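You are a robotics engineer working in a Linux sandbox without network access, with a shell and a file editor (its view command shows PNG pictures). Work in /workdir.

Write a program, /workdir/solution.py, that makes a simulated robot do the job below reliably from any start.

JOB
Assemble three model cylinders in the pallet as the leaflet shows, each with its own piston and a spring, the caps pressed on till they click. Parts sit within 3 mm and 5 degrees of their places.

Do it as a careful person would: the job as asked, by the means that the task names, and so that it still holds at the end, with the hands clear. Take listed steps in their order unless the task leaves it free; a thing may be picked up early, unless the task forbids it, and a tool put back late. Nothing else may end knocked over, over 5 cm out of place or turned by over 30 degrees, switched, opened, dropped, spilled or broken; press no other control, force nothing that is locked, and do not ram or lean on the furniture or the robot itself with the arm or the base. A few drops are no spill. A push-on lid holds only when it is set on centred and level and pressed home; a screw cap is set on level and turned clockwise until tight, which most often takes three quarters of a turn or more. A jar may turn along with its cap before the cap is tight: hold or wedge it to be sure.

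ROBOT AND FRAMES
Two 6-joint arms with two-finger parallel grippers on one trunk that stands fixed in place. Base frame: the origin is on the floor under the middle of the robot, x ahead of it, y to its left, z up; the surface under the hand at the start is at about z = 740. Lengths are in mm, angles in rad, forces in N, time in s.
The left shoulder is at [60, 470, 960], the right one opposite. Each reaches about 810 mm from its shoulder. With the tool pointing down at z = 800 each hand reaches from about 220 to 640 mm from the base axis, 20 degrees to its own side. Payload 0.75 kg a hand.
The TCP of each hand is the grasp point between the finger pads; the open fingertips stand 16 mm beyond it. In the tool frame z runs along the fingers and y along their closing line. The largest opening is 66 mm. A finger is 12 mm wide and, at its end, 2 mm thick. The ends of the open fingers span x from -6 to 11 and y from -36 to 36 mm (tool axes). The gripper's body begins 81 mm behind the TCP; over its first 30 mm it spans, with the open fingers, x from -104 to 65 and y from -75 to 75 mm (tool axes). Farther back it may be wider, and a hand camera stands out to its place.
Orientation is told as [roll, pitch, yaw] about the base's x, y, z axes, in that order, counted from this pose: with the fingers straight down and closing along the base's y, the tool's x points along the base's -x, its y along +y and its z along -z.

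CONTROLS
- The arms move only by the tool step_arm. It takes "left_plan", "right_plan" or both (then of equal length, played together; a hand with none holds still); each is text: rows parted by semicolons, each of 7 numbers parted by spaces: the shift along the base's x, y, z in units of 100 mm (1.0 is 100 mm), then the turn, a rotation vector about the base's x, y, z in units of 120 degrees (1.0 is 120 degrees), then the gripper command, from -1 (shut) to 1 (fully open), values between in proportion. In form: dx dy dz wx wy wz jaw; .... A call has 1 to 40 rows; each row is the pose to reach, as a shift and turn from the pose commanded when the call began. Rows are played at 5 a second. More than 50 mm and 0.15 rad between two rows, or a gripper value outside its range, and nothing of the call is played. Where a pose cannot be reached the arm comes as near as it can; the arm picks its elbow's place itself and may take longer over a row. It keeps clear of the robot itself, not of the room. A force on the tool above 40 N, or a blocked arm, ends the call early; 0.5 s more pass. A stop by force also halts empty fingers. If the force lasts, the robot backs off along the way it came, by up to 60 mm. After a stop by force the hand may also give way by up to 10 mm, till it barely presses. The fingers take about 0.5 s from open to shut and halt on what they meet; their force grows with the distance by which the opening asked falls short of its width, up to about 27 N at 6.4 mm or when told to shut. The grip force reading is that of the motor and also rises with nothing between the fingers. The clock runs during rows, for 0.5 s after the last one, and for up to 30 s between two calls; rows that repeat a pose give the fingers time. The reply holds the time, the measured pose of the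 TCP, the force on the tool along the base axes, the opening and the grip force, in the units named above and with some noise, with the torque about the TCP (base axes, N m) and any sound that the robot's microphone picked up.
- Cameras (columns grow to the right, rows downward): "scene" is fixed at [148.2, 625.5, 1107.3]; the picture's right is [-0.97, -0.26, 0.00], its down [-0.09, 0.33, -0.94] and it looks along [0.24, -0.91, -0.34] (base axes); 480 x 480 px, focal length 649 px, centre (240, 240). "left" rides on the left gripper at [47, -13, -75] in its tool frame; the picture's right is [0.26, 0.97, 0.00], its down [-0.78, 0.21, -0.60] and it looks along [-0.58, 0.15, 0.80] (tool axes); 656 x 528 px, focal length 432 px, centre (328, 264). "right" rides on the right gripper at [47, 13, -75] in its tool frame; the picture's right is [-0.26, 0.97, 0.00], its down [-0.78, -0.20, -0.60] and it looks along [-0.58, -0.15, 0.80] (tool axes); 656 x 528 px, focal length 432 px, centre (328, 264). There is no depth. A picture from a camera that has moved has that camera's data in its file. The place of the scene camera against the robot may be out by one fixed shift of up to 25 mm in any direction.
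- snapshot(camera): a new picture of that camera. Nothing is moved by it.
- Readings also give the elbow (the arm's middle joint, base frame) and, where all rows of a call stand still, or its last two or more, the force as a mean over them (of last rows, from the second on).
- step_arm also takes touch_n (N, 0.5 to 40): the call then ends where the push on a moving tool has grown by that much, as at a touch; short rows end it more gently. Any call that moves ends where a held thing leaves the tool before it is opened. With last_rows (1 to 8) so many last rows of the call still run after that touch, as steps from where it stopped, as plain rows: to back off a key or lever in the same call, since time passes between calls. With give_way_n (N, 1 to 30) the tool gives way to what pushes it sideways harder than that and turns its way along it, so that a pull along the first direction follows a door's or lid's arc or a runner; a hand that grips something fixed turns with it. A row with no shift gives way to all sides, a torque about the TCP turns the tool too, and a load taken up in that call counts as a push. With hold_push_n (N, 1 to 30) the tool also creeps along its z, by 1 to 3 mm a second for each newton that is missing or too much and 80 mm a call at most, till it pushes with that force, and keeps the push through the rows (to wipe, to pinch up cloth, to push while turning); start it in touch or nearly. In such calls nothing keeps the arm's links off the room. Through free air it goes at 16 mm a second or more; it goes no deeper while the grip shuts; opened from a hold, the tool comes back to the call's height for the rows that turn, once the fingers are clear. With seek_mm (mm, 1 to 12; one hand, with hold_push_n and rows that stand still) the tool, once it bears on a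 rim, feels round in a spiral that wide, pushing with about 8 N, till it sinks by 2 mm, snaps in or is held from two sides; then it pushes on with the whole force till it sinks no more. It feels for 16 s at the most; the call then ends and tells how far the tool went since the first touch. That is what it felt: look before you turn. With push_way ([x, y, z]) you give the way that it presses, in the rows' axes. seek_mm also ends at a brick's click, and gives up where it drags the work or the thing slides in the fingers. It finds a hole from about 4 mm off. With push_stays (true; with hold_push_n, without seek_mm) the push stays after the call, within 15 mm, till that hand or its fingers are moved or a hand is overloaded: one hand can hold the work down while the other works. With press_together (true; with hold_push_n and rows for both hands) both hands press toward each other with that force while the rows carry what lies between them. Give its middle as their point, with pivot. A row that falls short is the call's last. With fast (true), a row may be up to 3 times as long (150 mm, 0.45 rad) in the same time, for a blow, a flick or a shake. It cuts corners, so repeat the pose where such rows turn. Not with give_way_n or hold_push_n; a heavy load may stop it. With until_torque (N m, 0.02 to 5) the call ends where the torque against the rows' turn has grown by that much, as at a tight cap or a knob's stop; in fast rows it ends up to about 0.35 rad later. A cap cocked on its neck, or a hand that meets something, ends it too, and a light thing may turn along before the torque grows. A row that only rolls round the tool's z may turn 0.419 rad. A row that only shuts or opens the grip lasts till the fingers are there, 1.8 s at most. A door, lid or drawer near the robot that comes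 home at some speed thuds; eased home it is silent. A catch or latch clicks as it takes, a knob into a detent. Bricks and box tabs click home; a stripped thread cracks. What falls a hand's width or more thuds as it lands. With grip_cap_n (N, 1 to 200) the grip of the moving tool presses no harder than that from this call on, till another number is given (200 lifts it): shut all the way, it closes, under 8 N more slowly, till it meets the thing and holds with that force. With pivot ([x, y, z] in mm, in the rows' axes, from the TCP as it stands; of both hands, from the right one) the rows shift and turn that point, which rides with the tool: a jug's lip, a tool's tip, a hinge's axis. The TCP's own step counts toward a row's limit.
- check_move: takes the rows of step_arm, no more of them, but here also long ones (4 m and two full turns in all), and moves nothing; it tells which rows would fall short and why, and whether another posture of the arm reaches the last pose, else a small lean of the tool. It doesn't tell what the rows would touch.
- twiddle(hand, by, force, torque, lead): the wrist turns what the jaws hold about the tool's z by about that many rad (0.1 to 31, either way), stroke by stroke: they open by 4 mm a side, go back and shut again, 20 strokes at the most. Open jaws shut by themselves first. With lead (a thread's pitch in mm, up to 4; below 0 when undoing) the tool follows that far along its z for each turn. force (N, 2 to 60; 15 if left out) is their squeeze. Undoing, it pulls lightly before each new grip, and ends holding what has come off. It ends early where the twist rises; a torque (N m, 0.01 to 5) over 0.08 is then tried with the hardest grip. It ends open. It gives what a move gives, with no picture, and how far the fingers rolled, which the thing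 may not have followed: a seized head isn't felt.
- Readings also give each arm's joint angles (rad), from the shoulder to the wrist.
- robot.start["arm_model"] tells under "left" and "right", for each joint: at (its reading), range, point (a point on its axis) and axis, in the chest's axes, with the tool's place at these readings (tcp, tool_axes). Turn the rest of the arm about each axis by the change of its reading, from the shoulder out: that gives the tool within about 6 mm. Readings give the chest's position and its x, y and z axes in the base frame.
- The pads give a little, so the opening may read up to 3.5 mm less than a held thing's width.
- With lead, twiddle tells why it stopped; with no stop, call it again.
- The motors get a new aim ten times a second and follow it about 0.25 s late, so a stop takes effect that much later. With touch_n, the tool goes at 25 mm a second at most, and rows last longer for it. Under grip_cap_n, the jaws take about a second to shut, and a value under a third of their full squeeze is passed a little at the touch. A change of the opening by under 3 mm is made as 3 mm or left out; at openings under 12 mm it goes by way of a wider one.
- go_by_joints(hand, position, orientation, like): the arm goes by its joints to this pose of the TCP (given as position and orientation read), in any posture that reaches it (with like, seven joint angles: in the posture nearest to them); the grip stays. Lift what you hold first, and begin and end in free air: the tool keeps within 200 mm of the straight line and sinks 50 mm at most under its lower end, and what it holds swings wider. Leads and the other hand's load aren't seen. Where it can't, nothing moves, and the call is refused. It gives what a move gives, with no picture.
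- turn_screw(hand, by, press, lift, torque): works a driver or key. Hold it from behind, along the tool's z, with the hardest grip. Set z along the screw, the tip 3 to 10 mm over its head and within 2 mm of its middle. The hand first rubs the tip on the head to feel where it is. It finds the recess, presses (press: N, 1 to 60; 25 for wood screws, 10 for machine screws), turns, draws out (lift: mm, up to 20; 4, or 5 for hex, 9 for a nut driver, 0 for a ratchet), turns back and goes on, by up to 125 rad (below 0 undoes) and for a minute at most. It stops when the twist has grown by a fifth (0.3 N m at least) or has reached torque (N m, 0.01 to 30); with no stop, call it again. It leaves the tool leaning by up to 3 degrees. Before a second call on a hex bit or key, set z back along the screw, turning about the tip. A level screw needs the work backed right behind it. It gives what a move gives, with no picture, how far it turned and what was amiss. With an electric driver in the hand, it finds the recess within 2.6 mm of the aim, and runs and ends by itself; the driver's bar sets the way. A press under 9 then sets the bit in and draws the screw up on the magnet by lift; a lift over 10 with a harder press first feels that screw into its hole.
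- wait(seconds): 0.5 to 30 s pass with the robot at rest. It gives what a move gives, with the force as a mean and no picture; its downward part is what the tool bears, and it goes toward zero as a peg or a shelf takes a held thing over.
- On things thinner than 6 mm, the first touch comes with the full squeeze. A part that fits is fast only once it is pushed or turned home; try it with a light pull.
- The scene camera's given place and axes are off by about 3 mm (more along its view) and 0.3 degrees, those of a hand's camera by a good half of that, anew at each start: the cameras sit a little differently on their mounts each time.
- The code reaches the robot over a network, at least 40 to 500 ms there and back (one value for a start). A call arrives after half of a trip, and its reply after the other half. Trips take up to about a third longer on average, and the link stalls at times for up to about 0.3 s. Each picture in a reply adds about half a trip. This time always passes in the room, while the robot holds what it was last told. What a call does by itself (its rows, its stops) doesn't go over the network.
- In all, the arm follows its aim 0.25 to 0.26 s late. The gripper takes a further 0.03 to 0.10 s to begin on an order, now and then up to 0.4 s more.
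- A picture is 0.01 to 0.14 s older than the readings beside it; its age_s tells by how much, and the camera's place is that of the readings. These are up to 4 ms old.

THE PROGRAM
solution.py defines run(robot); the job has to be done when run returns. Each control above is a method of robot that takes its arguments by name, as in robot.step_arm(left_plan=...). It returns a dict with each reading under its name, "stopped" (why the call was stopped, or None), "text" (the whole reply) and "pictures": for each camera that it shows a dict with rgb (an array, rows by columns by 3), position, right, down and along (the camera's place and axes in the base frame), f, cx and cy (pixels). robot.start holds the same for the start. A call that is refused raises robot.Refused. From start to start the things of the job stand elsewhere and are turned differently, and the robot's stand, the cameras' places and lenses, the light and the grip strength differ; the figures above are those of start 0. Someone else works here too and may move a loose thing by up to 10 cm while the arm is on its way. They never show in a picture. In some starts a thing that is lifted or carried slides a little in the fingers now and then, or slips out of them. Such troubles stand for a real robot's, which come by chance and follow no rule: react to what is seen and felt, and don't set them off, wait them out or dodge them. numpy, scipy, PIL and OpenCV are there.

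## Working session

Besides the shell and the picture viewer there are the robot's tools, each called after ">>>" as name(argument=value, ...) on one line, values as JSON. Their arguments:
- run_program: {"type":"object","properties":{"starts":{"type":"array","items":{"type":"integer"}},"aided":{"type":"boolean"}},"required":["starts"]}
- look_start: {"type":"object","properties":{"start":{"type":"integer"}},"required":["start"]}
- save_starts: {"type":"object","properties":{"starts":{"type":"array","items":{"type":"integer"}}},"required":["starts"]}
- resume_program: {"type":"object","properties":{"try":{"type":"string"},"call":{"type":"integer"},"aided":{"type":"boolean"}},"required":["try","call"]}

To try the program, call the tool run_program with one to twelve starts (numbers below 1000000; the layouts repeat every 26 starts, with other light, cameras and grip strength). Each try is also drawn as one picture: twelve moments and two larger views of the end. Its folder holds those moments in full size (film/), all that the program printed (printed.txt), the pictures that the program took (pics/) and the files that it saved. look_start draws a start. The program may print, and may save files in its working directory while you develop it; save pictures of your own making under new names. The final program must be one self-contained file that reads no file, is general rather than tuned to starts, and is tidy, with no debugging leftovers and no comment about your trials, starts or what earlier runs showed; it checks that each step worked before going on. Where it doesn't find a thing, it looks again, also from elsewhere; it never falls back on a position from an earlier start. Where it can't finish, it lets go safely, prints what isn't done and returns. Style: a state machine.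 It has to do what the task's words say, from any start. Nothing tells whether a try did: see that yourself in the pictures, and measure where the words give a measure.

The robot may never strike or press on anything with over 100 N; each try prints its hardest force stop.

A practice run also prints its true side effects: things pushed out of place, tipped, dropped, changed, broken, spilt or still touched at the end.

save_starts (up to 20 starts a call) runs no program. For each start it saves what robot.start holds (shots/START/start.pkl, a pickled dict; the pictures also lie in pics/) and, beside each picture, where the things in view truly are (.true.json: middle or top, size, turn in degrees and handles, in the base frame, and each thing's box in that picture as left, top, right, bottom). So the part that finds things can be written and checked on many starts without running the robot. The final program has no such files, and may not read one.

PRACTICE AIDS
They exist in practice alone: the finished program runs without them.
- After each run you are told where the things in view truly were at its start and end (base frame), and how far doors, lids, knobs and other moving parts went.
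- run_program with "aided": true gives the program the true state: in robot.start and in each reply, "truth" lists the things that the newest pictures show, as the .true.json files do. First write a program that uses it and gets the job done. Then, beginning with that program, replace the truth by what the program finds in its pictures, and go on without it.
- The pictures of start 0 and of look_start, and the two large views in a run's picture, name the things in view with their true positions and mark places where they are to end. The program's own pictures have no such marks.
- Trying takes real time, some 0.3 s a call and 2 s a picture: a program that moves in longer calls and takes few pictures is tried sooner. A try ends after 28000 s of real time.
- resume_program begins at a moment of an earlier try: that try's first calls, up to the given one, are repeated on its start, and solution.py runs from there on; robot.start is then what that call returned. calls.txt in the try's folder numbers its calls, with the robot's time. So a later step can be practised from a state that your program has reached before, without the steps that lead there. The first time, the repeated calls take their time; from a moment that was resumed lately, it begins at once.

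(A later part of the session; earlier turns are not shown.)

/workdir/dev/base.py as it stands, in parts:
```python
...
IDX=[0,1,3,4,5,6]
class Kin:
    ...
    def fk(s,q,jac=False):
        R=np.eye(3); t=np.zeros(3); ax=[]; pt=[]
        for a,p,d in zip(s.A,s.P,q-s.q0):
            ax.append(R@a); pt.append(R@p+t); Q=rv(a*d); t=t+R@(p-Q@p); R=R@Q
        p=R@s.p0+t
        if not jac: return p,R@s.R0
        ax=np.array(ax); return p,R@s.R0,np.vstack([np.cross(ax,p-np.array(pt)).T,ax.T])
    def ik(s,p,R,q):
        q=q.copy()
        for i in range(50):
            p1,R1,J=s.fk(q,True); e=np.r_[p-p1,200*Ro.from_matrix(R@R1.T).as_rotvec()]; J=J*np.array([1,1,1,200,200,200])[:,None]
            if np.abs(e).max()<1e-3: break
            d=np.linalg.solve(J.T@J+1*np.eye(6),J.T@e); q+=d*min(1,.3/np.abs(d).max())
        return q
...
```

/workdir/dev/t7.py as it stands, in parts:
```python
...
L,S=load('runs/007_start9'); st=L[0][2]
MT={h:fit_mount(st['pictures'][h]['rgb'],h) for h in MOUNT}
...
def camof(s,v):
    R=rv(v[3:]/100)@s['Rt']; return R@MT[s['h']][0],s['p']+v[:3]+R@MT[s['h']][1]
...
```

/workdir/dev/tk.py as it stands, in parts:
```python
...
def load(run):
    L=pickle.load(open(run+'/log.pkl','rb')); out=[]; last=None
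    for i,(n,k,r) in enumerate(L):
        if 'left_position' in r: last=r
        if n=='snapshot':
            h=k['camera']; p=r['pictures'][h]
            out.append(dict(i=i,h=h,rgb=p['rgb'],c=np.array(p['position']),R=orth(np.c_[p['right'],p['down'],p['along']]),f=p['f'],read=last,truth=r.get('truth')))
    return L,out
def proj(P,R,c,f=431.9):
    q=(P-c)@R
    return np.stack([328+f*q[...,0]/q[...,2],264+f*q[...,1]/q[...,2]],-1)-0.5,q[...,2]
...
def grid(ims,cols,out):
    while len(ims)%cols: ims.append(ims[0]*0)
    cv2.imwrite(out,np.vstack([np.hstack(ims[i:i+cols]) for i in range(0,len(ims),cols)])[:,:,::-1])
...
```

View /tmp/v/a.png

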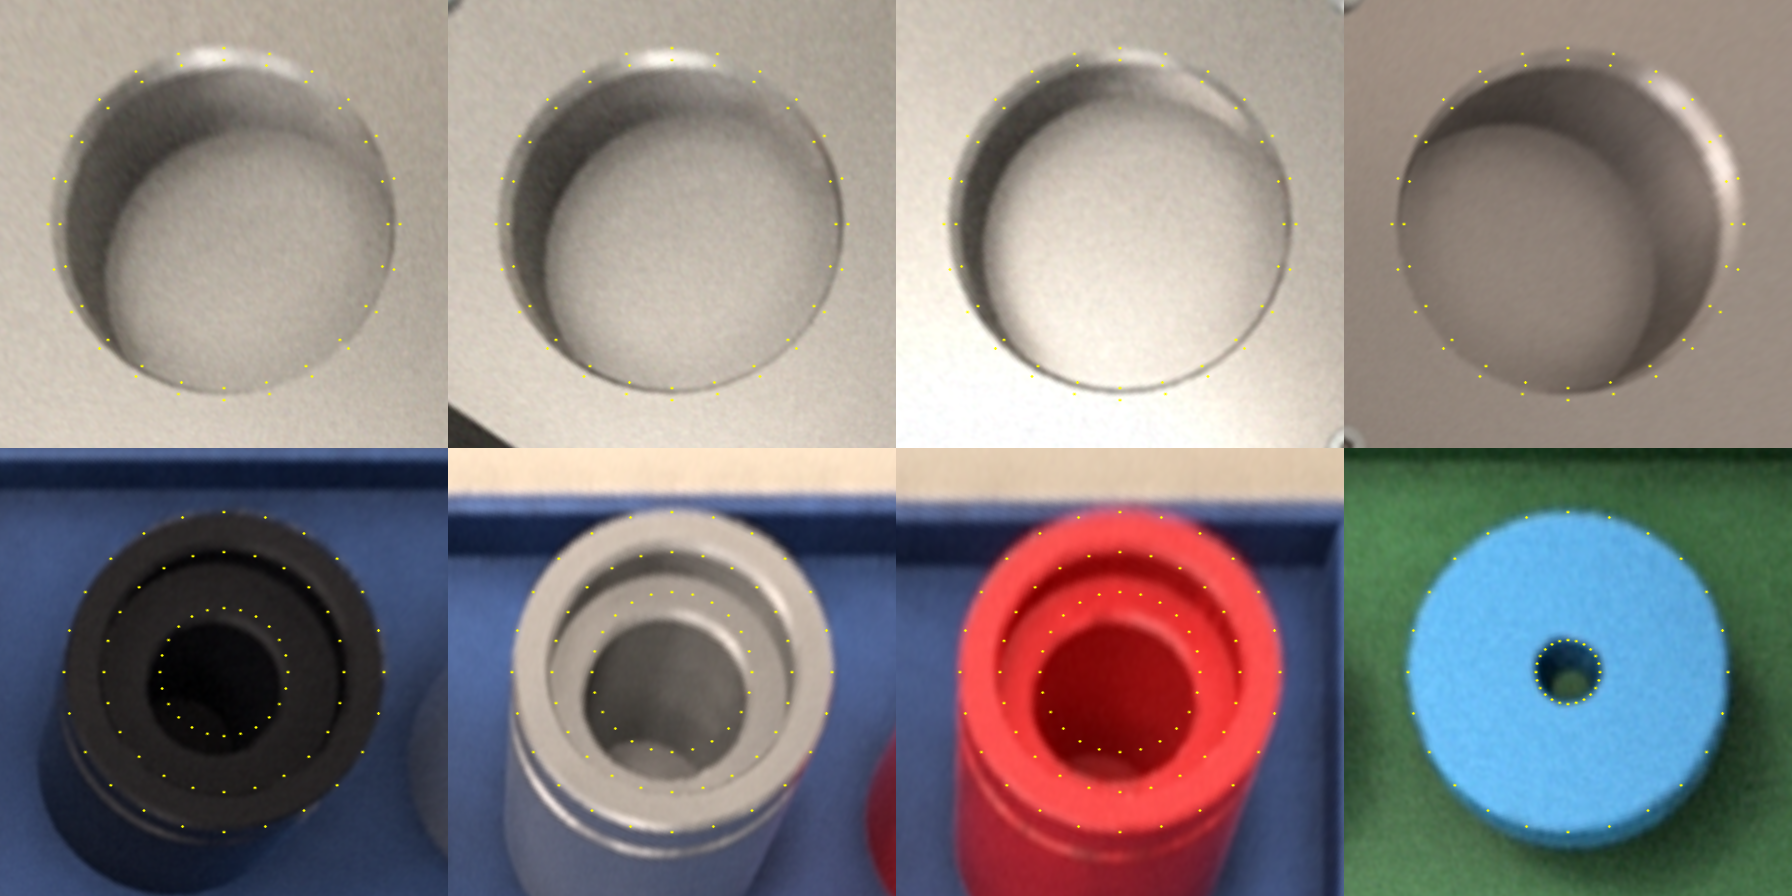

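```bash
cd /workdir; cat > dev/t10.py <<'E'
from t8 import *
g,V=pickle.load(open('/tmp/v8.pkl','rb'))
for h in MT:
    K=Kin(st,h); rows=[]
    for s,v in zip(S,V):
        if s['h']!=h: continue
        q=K.ik(s['p'],s['Rt'],np.array(s['read'][h+'_joint angles'])[IDX]); J=K.fk(q,True)[2].copy(); J[3:]*=100
        qc=K.ik(*s['read']['cmd'][h],q)
        rows.append((s,v,q,J,qc))
    def fit(name,basis):
        A=np.vstack([basis(s,q,J,qc) for s,v,q,J,qc in rows]); y=np.concatenate([r[1] for r in rows])
        w=np.ones(len(y))
        for it in range(10):
            x=np.linalg.solve(A.T@(A*w[:,None])+1e-4*np.eye(A.shape[1]),A.T@(w*y)); r=y-A@x; w=1/(1+(r/.7)**2)
        r=r.reshape(-1,6); print(h,name,'res',1.48*np.median(abs(r),0),'\n    x',x); return r
    def Tm(s): 
        M=np.zeros((6,6)); M[:3,:3]=s['Rt']; M[3:,3:]=s['Rt']; return M
    def grav(q):
        # horizontal levers about the pitch joints
        a=q[1]; b=q[1]+q[2]; c=b+q[4]; return np.sin(a+.19), np.sin(b), np.sin(c)
    fit('base const',lambda s,q,J,qc:np.eye(6))
    fit('tool const',lambda s,q,J,qc:Tm(s))
    fit('joint',lambda s,q,J,qc:J/100)
    fit('joint+tool',lambda s,q,J,qc:np.c_[J/100,Tm(s)])
    fit('joint+base',lambda s,q,J,qc:np.c_[J/100,np.eye(6)])
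    fit('joint+gain+tool',lambda s,q,J,qc:np.c_[J/100,J/100*(q-[.8,.4,1.6,0,.9,0]),Tm(s)])
    r=fit('joint+gain+tool+dir',lambda s,q,J,qc:np.c_[J/100,J/100*(q-[.8,.4,1.6,0,.9,0]),Tm(s),J*(qc-q-[0,-.003,0.002,0,-.025,0])])
    for (s,v,q,J,qc),rr in zip(rows,r): print(s['i'],q,v,(np.linalg.solve(J,v)*1000).round(),rr.round(1))
E
time python3 dev/t10.py
```

```text
left base const res [1.34 1.97 1.07 0.67 0.96 1.11] 
    x [ -0.47  -4.85   0.24   2.09  -6.19 -10.61]
left tool const res [2.1  1.45 0.62 2.3  1.07 1.56] 
    x [-2.36 -4.79  0.01 -3.4  -4.01 10.97]
left joint res [1.58 0.58 0.53 0.33 0.6  0.19] 
    x [ 2.87  0.36 -0.37 -6.37 -1.48 -4.78]
left joint+tool res [0.83 0.73 0.47 0.26 0.52 0.17] 
    x [ 2.4   0.38  0.11 -6.02 -1.78 -2.7  -0.34 -2.22 -1.49 -0.32 -0.35  2.7 ]
left joint+base res [0.88 0.41 0.44 0.26 0.38 0.19] 
    x [ 1.88  0.79 -0.47 -6.5  -1.41 -7.44 -4.42 -2.93  1.81 -0.62 -0.15  1.73]
left joint+gain+tool res [0.8  0.62 0.6  0.27 0.53 0.16] 
    x [ 2.45  0.25  0.08 -6.01 -1.72 -2.69 -0.11  0.33  0.22 -0.55  0.25 -0.09 -0.34 -2.05 -0.96 -0.36 -0.32  2.68]
left joint+gain+tool+dir res [0.71 0.46 0.5  0.24 0.6  0.16] 
    x [ 2.48  0.09  0.24 -5.99 -1.75 -2.7  -0.26  0.36  0.21 -1.06  0.24 -0.18 -0.55 -2.03 -0.51 -0.42 -0.31  2.69  0.16 -0.08 -0.11  0.15 -0.17  0.12]
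75 [0.9  0.36 1.59 0.03 1.25 0.39] [ 1.31 -3.31 -0.73  2.03 -5.24 -9.86] [ 30.   2.  -2. -61. -15. -47.] [-0.8  0.2 -0.3 -0.1  0.3  0.3]
78 [0.88 0.59 1.59 0.01 1.   0.34] [  0.14  -4.2   -0.57   1.92  -4.66 -11.04] [ 28.   2.  -2. -61. -15. -47.] [ 0.1  0.2  0.6 -0.3  0.3  0.3]
80 [ 0.93  0.44  1.86 -0.14  0.68  0.55] [ -0.37  -1.17   0.72  -1.17  -4.51 -11.64] [  8. -19.  38. -30. -64. -84.] [ 1.3  6.   0.1 -3.7  0.6  0.2]
83 [ 0.99  0.14  2.03 -0.14  0.8   0.54] [ -1.37  -6.28   1.38   2.62  -6.05 -11.11] [ 38.   1.  -1. -73. -15. -31.] [-1.5 -0.6 -0.2  0.1 -0.2  0.1]
85 [ 0.83  0.06  2.06  0.03  0.83 -0.15] [  0.14  -2.92   0.36   2.79  -5.92 -11.03] [ 30.  -3.   4. -63. -20. -48.] [-0.1  0.3 -0.  -0.1  0.1 -0.3]
87 [ 0.86  0.3   1.91 -0.14  0.83  0.8 ] [  0.22  -6.07   1.46   3.    -4.64 -11.44] [ 32.   2.  -4. -64. -10. -43.] [-0.5 -0.1  0.4 -0.   0.1  0.1]
90 [0.83 0.19 1.71 0.01 1.29 0.6 ] [  4.32   4.51   2.84  -0.06  -3.95 -11.75] [   1.  -20.   18.  -35.  -23. -105.] [ 1.1  7.4  3.3 -2.9  1.4 -1.8]
92 [ 0.75  0.48  1.71 -0.    0.99 -0.03] [  0.56  -3.21   0.19   2.54  -4.09 -11.4 ] [ 28.  -1.  -0. -60. -12. -51.] [ 0.2  0.1  0.8 -0.   0.5 -0. ]
95 [0.77 0.33 1.64 0.04 1.29 0.4 ] [  3.38   2.17   0.74   0.11  -3.78 -11.25] [  9. -13.  14. -40. -25. -89.] [ 1.   5.   1.9 -2.6  1.2 -1. ]
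97 [ 0.83  0.21  2.06 -0.14  0.69  0.5 ] [ -0.71  -6.09   1.7    3.28  -4.71 -11.73] [ 33.   0.  -2. -65.  -9. -42.] [-0.3  0.4  0.5  0.1  0.3  0. ]
99 [ 0.97  0.2   2.08 -0.02  0.55  0.02] [ -4.04  -6.31   0.97   2.77  -6.67 -11.16] [ 39.  -0.   1. -86. -16. -17.] [-0.5 -0.7  0.   0.5 -0.4  0.3]
102 [ 1.03  0.46  1.66 -0.05  0.96  0.49] [ -0.68  -4.91   0.38   1.58  -5.58 -11.11] [ 29.   0.   1. -63. -18. -48.] [-0.3  0.3  0.5 -0.4  0.  -0.1]
104 [0.99 0.65 1.41 0.02 1.15 0.49] [  0.33  -3.73  -0.94   1.36  -5.1  -10.68] [ 27.   2.  -2. -61. -16. -52.] [ 0.1  0.4  0.4 -0.3  0.2 -0.1]
107 [ 0.98  0.53  1.55 -0.01  1.08  0.18] [ -0.32  -4.75  -0.69   1.87  -5.58 -10.39] [ 31.   3.  -2. -66. -16. -41.] [-0.  -0.3  0.1  0.  -0.1  0.3]
109 [ 0.92  0.04  2.1   0.05  0.73 -0.15] [ -1.53  -4.7    0.87   2.92  -6.7  -10.69] [ 37.   0.  -2. -74. -14. -32.] [-0.5 -0.9  0.2  0.4  0.  -0.1]
111 [ 0.99  0.58  1.27  0.05  1.13 -0.28] [-2.88 -4.58 -0.73  2.52 -7.97 -9.12] [ 36.  -4.  10. -77. -27. -36.] [-0.5 -0.3 -0.   0.4 -1.   0.2]
114 [ 1.18  0.83  0.83 -0.1   1.42  0.85] [-0.28 -6.18  0.26  1.88 -6.04 -8.46] [ 25.  16. -26. -60.  -1. -54.] [ 0.5  0.3  0.  -0.   0.4  0. ]
117 [ 1.18  0.67  1.29 -0.21  0.97  0.7 ] [-3.35 -7.93  0.77  2.44 -7.62 -9.98] [ 33.   8.  -7. -79. -14. -35.] [-0.3 -0.4 -0.5  0.2 -1.   0.1]
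119 [ 1.18  0.73  0.98 -0.11  1.35  0.78] [-0.57 -6.21  0.05  1.83 -6.6  -8.79] [ 28.  11. -14. -65. -10. -51.] [ 0.4 -0.1 -0.4 -0.1 -0.1 -0. ]
121 [ 1.12  0.43  1.42 -0.04  1.26  0.6 ] [-0.29 -4.85 -0.42  1.34 -6.57 -9.48] [ 32.   2.   1. -67. -21. -43.] [-1.5  0.  -0.2 -0.4 -0.4  0.1]
124 [ 1.    0.63  1.11 -0.    1.54 -0.01] [-0.29 -3.98 -1.69  1.52 -6.16 -8.59] [ 32.  -3.   9. -67. -26. -44.] [-0.3  0.1 -0.3 -0.2 -0.6  0.1]
126 [ 1.05  0.7   1.28 -0.03  1.12  0.6 ] [ -0.56  -5.23   0.     1.91  -5.67 -10.28] [ 27.   5.  -8. -62. -11. -51.] [ 0.3  0.9 -0.1 -0.   0.5  0. ]
129 [ 0.94  0.44  1.46  0.02  1.21 -0.34] [-0.37 -3.73 -1.54  2.06 -6.5  -9.68] [ 32.  -2.   8. -67. -27. -44.] [ 0.1 -0.3 -0.7 -0.  -0.4 -0. ]
131 [ 1.07  0.38  1.73 -0.09  0.83  0.35] [ -2.86  -6.88   0.51   2.36  -6.74 -10.59] [ 36.   4.  -3. -76. -15. -30.] [-0.6 -0.7 -0.2  0.2 -0.4  0.3]
133 [ 1.05  1.1   0.45  0.01  1.56 -0.26] [-1.53 -4.45 -0.91  1.87 -6.82 -7.43] [ 28.  -5.  13. -67. -25. -48.] [ 0.7  0.1  0.3  0.1 -0.4  0.1]
136 [ 1.05  0.73  1.36  0.03  0.66 -0.07] [ -4.88  -6.83  -0.93   2.22  -8.64 -10.42] [ 31.   3.   3. -82. -29. -37.] [ 1.4 -0.6 -0.6 -0.  -1.  -0.4]
138 [ 1.13  0.84  0.98 -0.1   1.16  0.48] [-1.84 -6.3   0.03  2.   -6.94 -9.31] [ 28.   6.  -6. -65. -16. -49.] [ 1.2  0.3 -0.3 -0.2 -0.1 -0. ]
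141 [ 1.16  1.14  0.41 -0.1   1.56  0.87] [-1.97 -4.9   0.42  1.26 -6.84 -7.99] [ 28. -16.  35. -66. -40. -50.] [-0.5  1.3  1.8 -0.9 -0.5 -0.2]
143 [ 1.22  0.68  1.34 -0.33  0.84  0.83] [ -4.91  -9.     1.3    2.5   -7.45 -10.42] [ 32.   8.  -6. -79. -14. -36.] [ 0.2 -0.3 -0.4  0.  -0.9 -0. ]
right base const res [0.79 0.75 1.11 0.43 1.1  0.51] 
    x [ 1.59 -2.76  1.13 -2.68  0.28  3.21]
right tool const res [1.38 1.11 0.98 0.53 1.2  0.44] 
    x [ 0.42 -2.95 -1.12  1.5   2.17 -3.38]
right joint res [0.73 0.69 0.68 0.43 0.57 0.23] 
    x [ 0.11  0.49 -1.25 -2.06  2.68 -2.08]
right joint+tool res [0.55 0.54 0.48 0.28 0.45 0.19] 
    x [ 0.23  0.17 -0.66 -2.16  2.06 -0.93 -0.86 -0.31 -0.13 -0.09  0.69 -0.95]
right joint+base res [0.62 0.28 0.58 0.23 0.47 0.16] 
    x [ 1.   -0.23  0.02 -2.65  2.09 -1.5   4.04  0.15  0.36  0.17  0.72 -0.65]
right joint+gain+tool res [0.49 0.54 0.44 0.25 0.53 0.17] 
    x [ 0.46  0.55 -1.07 -2.41  2.37 -0.72 -0.48 -0.54 -0.05 -0.23 -0.16 -0.2  -0.52 -0.79 -0.81 -0.35  0.44 -0.74]
right joint+gain+tool+dir res [0.57 0.52 0.4  0.24 0.51 0.19] 
    x [ 0.46  0.51 -0.95 -2.47  2.32 -0.71 -0.52 -0.59 -0.22  0.8  -0.32 -0.11 -0.54 -0.77 -0.83 -0.37  0.49 -0.73  0.07  0.04  0.04 -0.22 -0.05 -0.01]
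2 [ 1.12  0.18  2.13 -0.54  0.66  1.35] [ 3.64 -1.88  2.1  -2.82 -1.21  2.54] [ -3.   2.  -9. -12.  21. -30.] [ 0.4  0.   0.3  0.2 -0.  -0.2]
5 [ 0.88  0.13  1.82 -0.01  1.21  0.41] [ 1.93 -4.02  1.6  -2.73 -0.22  2.83] [ -0.   4. -11. -21.  26. -21.] [-0.5 -0.4  0.4  0.1 -0.2  0. ]
7 [ 0.86  0.12  1.91 -0.02  1.07  0.26] [ 1.96 -4.17  1.03 -2.72 -0.02  3.06] [ -3.   5. -10. -18.  26. -25.] [ 0.  -0.8 -0.   0.2 -0.2  0.1]
10 [ 0.86  0.36  2.04 -0.15  0.5   0.37] [ 1.   -1.71  0.15 -2.87 -0.01  3.57] [ -0.   5. -13. -12.  28. -31.] [ 0.   0.  -0.3  0.1 -0.2  0.1]
12 [ 0.97  0.25  2.08 -0.32  0.61  0.87] [ 2.45 -1.94  1.05 -3.18 -0.4   2.9 ] [ -1.   5. -14. -11.  29. -30.] [ 0.1  0.3 -0.2 -0.1  0.1 -0.3]
14 [0.73 0.26 1.85 0.04 1.13 0.35] [ 1.15 -3.74  1.88 -2.29  0.52  3.46] [ -0.   4. -12. -20.  28. -24.] [-0.5 -0.5  0.7  0.1 -0.1  0.2]
17 [ 0.7   0.31  1.93 -0.    0.94 -0.03] [ 1.51 -2.93  0.96 -2.53  0.62  3.55] [  0.   7. -15. -21.  29. -23.] [ 0.1 -0.3 -0.3  0.1 -0.1  0.1]
19 [ 0.65  0.21  2.08  0.06  0.77 -0.38] [ 0.58 -2.57 -0.03 -2.58  0.42  3.7 ] [  2.   7. -12. -23.  25. -19.] [ 0.  -0.4 -0.7  0.3 -0.5  0. ]
22 [ 0.86 -0.24  2.36 -0.13  0.8   0.44] [ 4.4  -3.06  1.2  -3.51  1.19  3.08] [-17.  17. -26.   1.  39. -54.] [ 2.2 -0.1  0.2 -0.1  1.1  0.1]
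24 [ 0.69  0.32  1.86 -0.02  1.05 -0.27] [ 1.64 -3.07  1.3  -2.65  0.81  3.35] [  1.   9. -17. -21.  31. -22.] [-0.1 -0.6 -0.1  0.2  0.1  0.1]
26 [0.89 0.52 1.41 0.01 1.34 0.1 ] [ 1.64 -2.63  2.15 -3.11 -0.2   2.75] [  4.  10. -23. -25.  36. -15.] [-0.4  0.7  0.6 -0.4 -0.2  0. ]
29 [ 0.81  0.16  1.93  0.07  0.88 -0.34] [-0.44 -2.67  0.49 -3.21 -0.45  3.15] [  7.   4. -11. -29.  28.  -9.] [-1.4 -0.3  0.2 -0.  -0.7 -0.2]
31 [ 0.92  0.52  1.69 -0.06  0.82  0.36] [ 2.06 -2.97  1.42 -1.78  1.27  3.73] [-10.   4. -15.   8.  31. -54.] [ 0.9 -0.7  0.5  0.9  1.2  0.5]
34 [ 0.86  0.48  1.78  0.06  0.69 -0.21] [-0.11 -1.97  0.5  -2.68  0.1   3.41] [  2.   4. -14. -19.  31. -19.] [-0.5 -0.2  0.   0.2 -0.1 -0.1]
36 [ 0.86  0.42  1.58  0.    1.2  -0.15] [ 1.91 -3.09  1.99 -2.9   0.18  2.9 ] [  1.   8. -20. -21.  35. -20.] [ 0.1 -0.5  0.3 -0.1  0.1  0. ]
38 [ 0.26 -0.19  2.48  0.01  0.73 -0.04] [ 0.4  -1.13  0.79 -2.63  2.33  3.36] [  8.  15. -22. -25.  36.  -9.] [ 0.6  1.4  0.  -0.3  0.1 -0.5]
41 [ 0.29 -0.03  2.63 -0.1   0.23  0.16] [-0.58  0.48  2.17 -2.72  3.61  3.57] [  7.  -1. -29.   3.  72. -37.] [-0.2  0.9  2.5 -0.7  1.3 -0.3]
43 [ 0.26 -0.15  2.26 -0.    1.12 -0.09] [ 2.16 -3.13  1.99 -2.24  2.82  3.29] [ -1.  22. -29. -19.  40. -24.] [ 1.5  0.   0.3 -0.1  0.9 -0. ]
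46 [ 0.26  0.17  2.18 -0.02  0.93 -0.14] [ 1.39 -2.12  1.2  -1.9   2.57  3.74] [  3.  16. -25. -20.  39. -21.] [ 0.8  0.2 -0.2 -0.1  0.5 -0. ]
48 [ 0.67 -0.53  2.72 -0.35  0.71  0.91] [ 1.16 -6.5   5.73 -1.56  1.85  3.78] [ -53.  -24.  -14.   52.   34. -138.] [-0.6 -3.   3.7  1.9  1.   1. ]
50 [0.43 0.21 2.07 0.01 1.05 0.08] [ 1.69 -2.56  1.16 -2.36  2.03  3.48] [  2.  16. -24. -22.  37. -18.] [ 0.6  0.6 -0.3 -0.3  0.5 -0.1]
53 [ 0.84 -0.27  2.57 -0.42  0.69  1.22] [ 2.51 -2.94  0.26 -3.15 -0.76  2.79] [  1.   7.  -4. -27.  13. -14.] [-0.1 -0.1 -1.7  0.1 -0.9 -0.1]
55 [ 0.39  0.    2.48  0.06  0.47 -0.17] [ 0.71 -0.83  0.38 -2.27  2.35  4.16] [ -1.  12. -24. -13.  44. -32.] [ 1.   0.1  0.3 -0.1  0.4  0.1]
58 [ 0.47 -0.13  2.12  0.03  1.25  0.31] [ 1.75 -3.84  1.11 -2.61  1.48  3.06] [ -1.  15. -18. -21.  29. -23.] [ 0.8  0.  -0.4 -0.2  0.1 -0. ]
60 [ 0.49 -0.29  2.35 -0.02  1.01  0.23] [ 0.44 -2.94 -0.03 -3.12  0.95  2.8 ] [  6.  12. -11. -25.  22. -10.] [-0.2  0.5 -1.3 -0.3 -0.5 -0.5]
62 [ 0.97  0.7   1.41  0.08  0.83 -0.29] [ 1.09 -1.31  0.21 -2.42  0.4   3.2 ] [ -2.  10. -25.  -7.  38. -28.] [ 0.2  0.8 -0.5  0.5  0.9 -0.1]
65 [ 1.04  0.25  1.91 -0.07  0.65  0.15] [ 0.9  -2.32  0.1  -3.   -1.    3.08] [  1.   3. -11. -18.  27. -22.] [-0.7 -0.1 -0.   0.3 -0.3 -0. ]
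67 [ 1.13  0.62  1.49 -0.24  0.85  0.83] [ 2.05 -2.49  1.13 -2.76 -1.77  2.86] [  3.   1.  -6. -25.  19. -18.] [-0.4 -0.  -0.6 -0.  -0.7  0.2]
70 [ 1.    0.81  0.77 -0.01  1.72 -0.12] [ 2.06 -3.34  2.36 -2.87 -0.48  1.9 ] [  2.  15. -33. -22.  39. -18.] [ 0.   0.2 -0.1 -0.1  0.   0.2]
72 [ 1.04  0.79  1.12 -0.03  1.2   0.49] [ 2.27 -3.08  1.97 -2.37 -0.11  2.86] [ -2.   6. -19. -13.  32. -27.] [0.2 0.5 0.1 0.2 0.5 0.2]
real	0m2.110s
user	0m1.270s
sys	0m1.030s
```

```bash
cd /workdir; cat > dev/t11.py <<'E'
from t8 import *
g,V=pickle.load(open('/tmp/v8.pkl','rb'))
ix={s['i']:k for k,s in enumerate(S)}
def side(i,x,y,k=14,w=28,z0=738,z1=772):
    s=S[ix[i]]; R,c=camof(s,V[ix[i]]); d=np.array([x,y,755])-c; el=np.degrees(np.arctan2(-d[2],np.hypot(d[0],d[1]))); d[2]=0; d/=np.linalg.norm(d); e=np.array([d[1],-d[0],0])
    A,Z=np.meshgrid((np.arange(w*k)+.5)/k-w/2,z1+6-(np.arange((z1-z0+12)*k)+.5)/k)
    P=np.array([x,y,0])+A[...,None]*e+Z[...,None]*np.array([0,0,1]); u=proj(P,R,c)[0].astype(np.float32)
    im=cv2.remap(s['rgb'],u[...,0],u[...,1],cv2.INTER_CUBIC); im=np.uint8(255*(im/255.)**.7)
    for z in range(740,771,5):
        for a in(-10,-8,-4,0,4,8,10): cv2.circle(im,(int((a+w/2)*k),int((z1+6-z)*k)),1,(255,255,0) if z!=745 else (255,0,0),-1)
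    cv2.putText(im,'%d el%.0f'%(i,el),(3,14),0,.5,(255,255,255)); return im
grid([side(41,338,-385),side(41,338,-330),side(55,338,-330),side(48,338,-385),side(38,338,-385),side(104,338,50),side(102,338,50),side(80,338,105),side(67,338,50),side(62,338,50)],5,'/tmp/v/a.png')
E
time python3 dev/t11.py
```

```text
real	0m3.796s
user	0m1.420s
sys	0m2.492s
```

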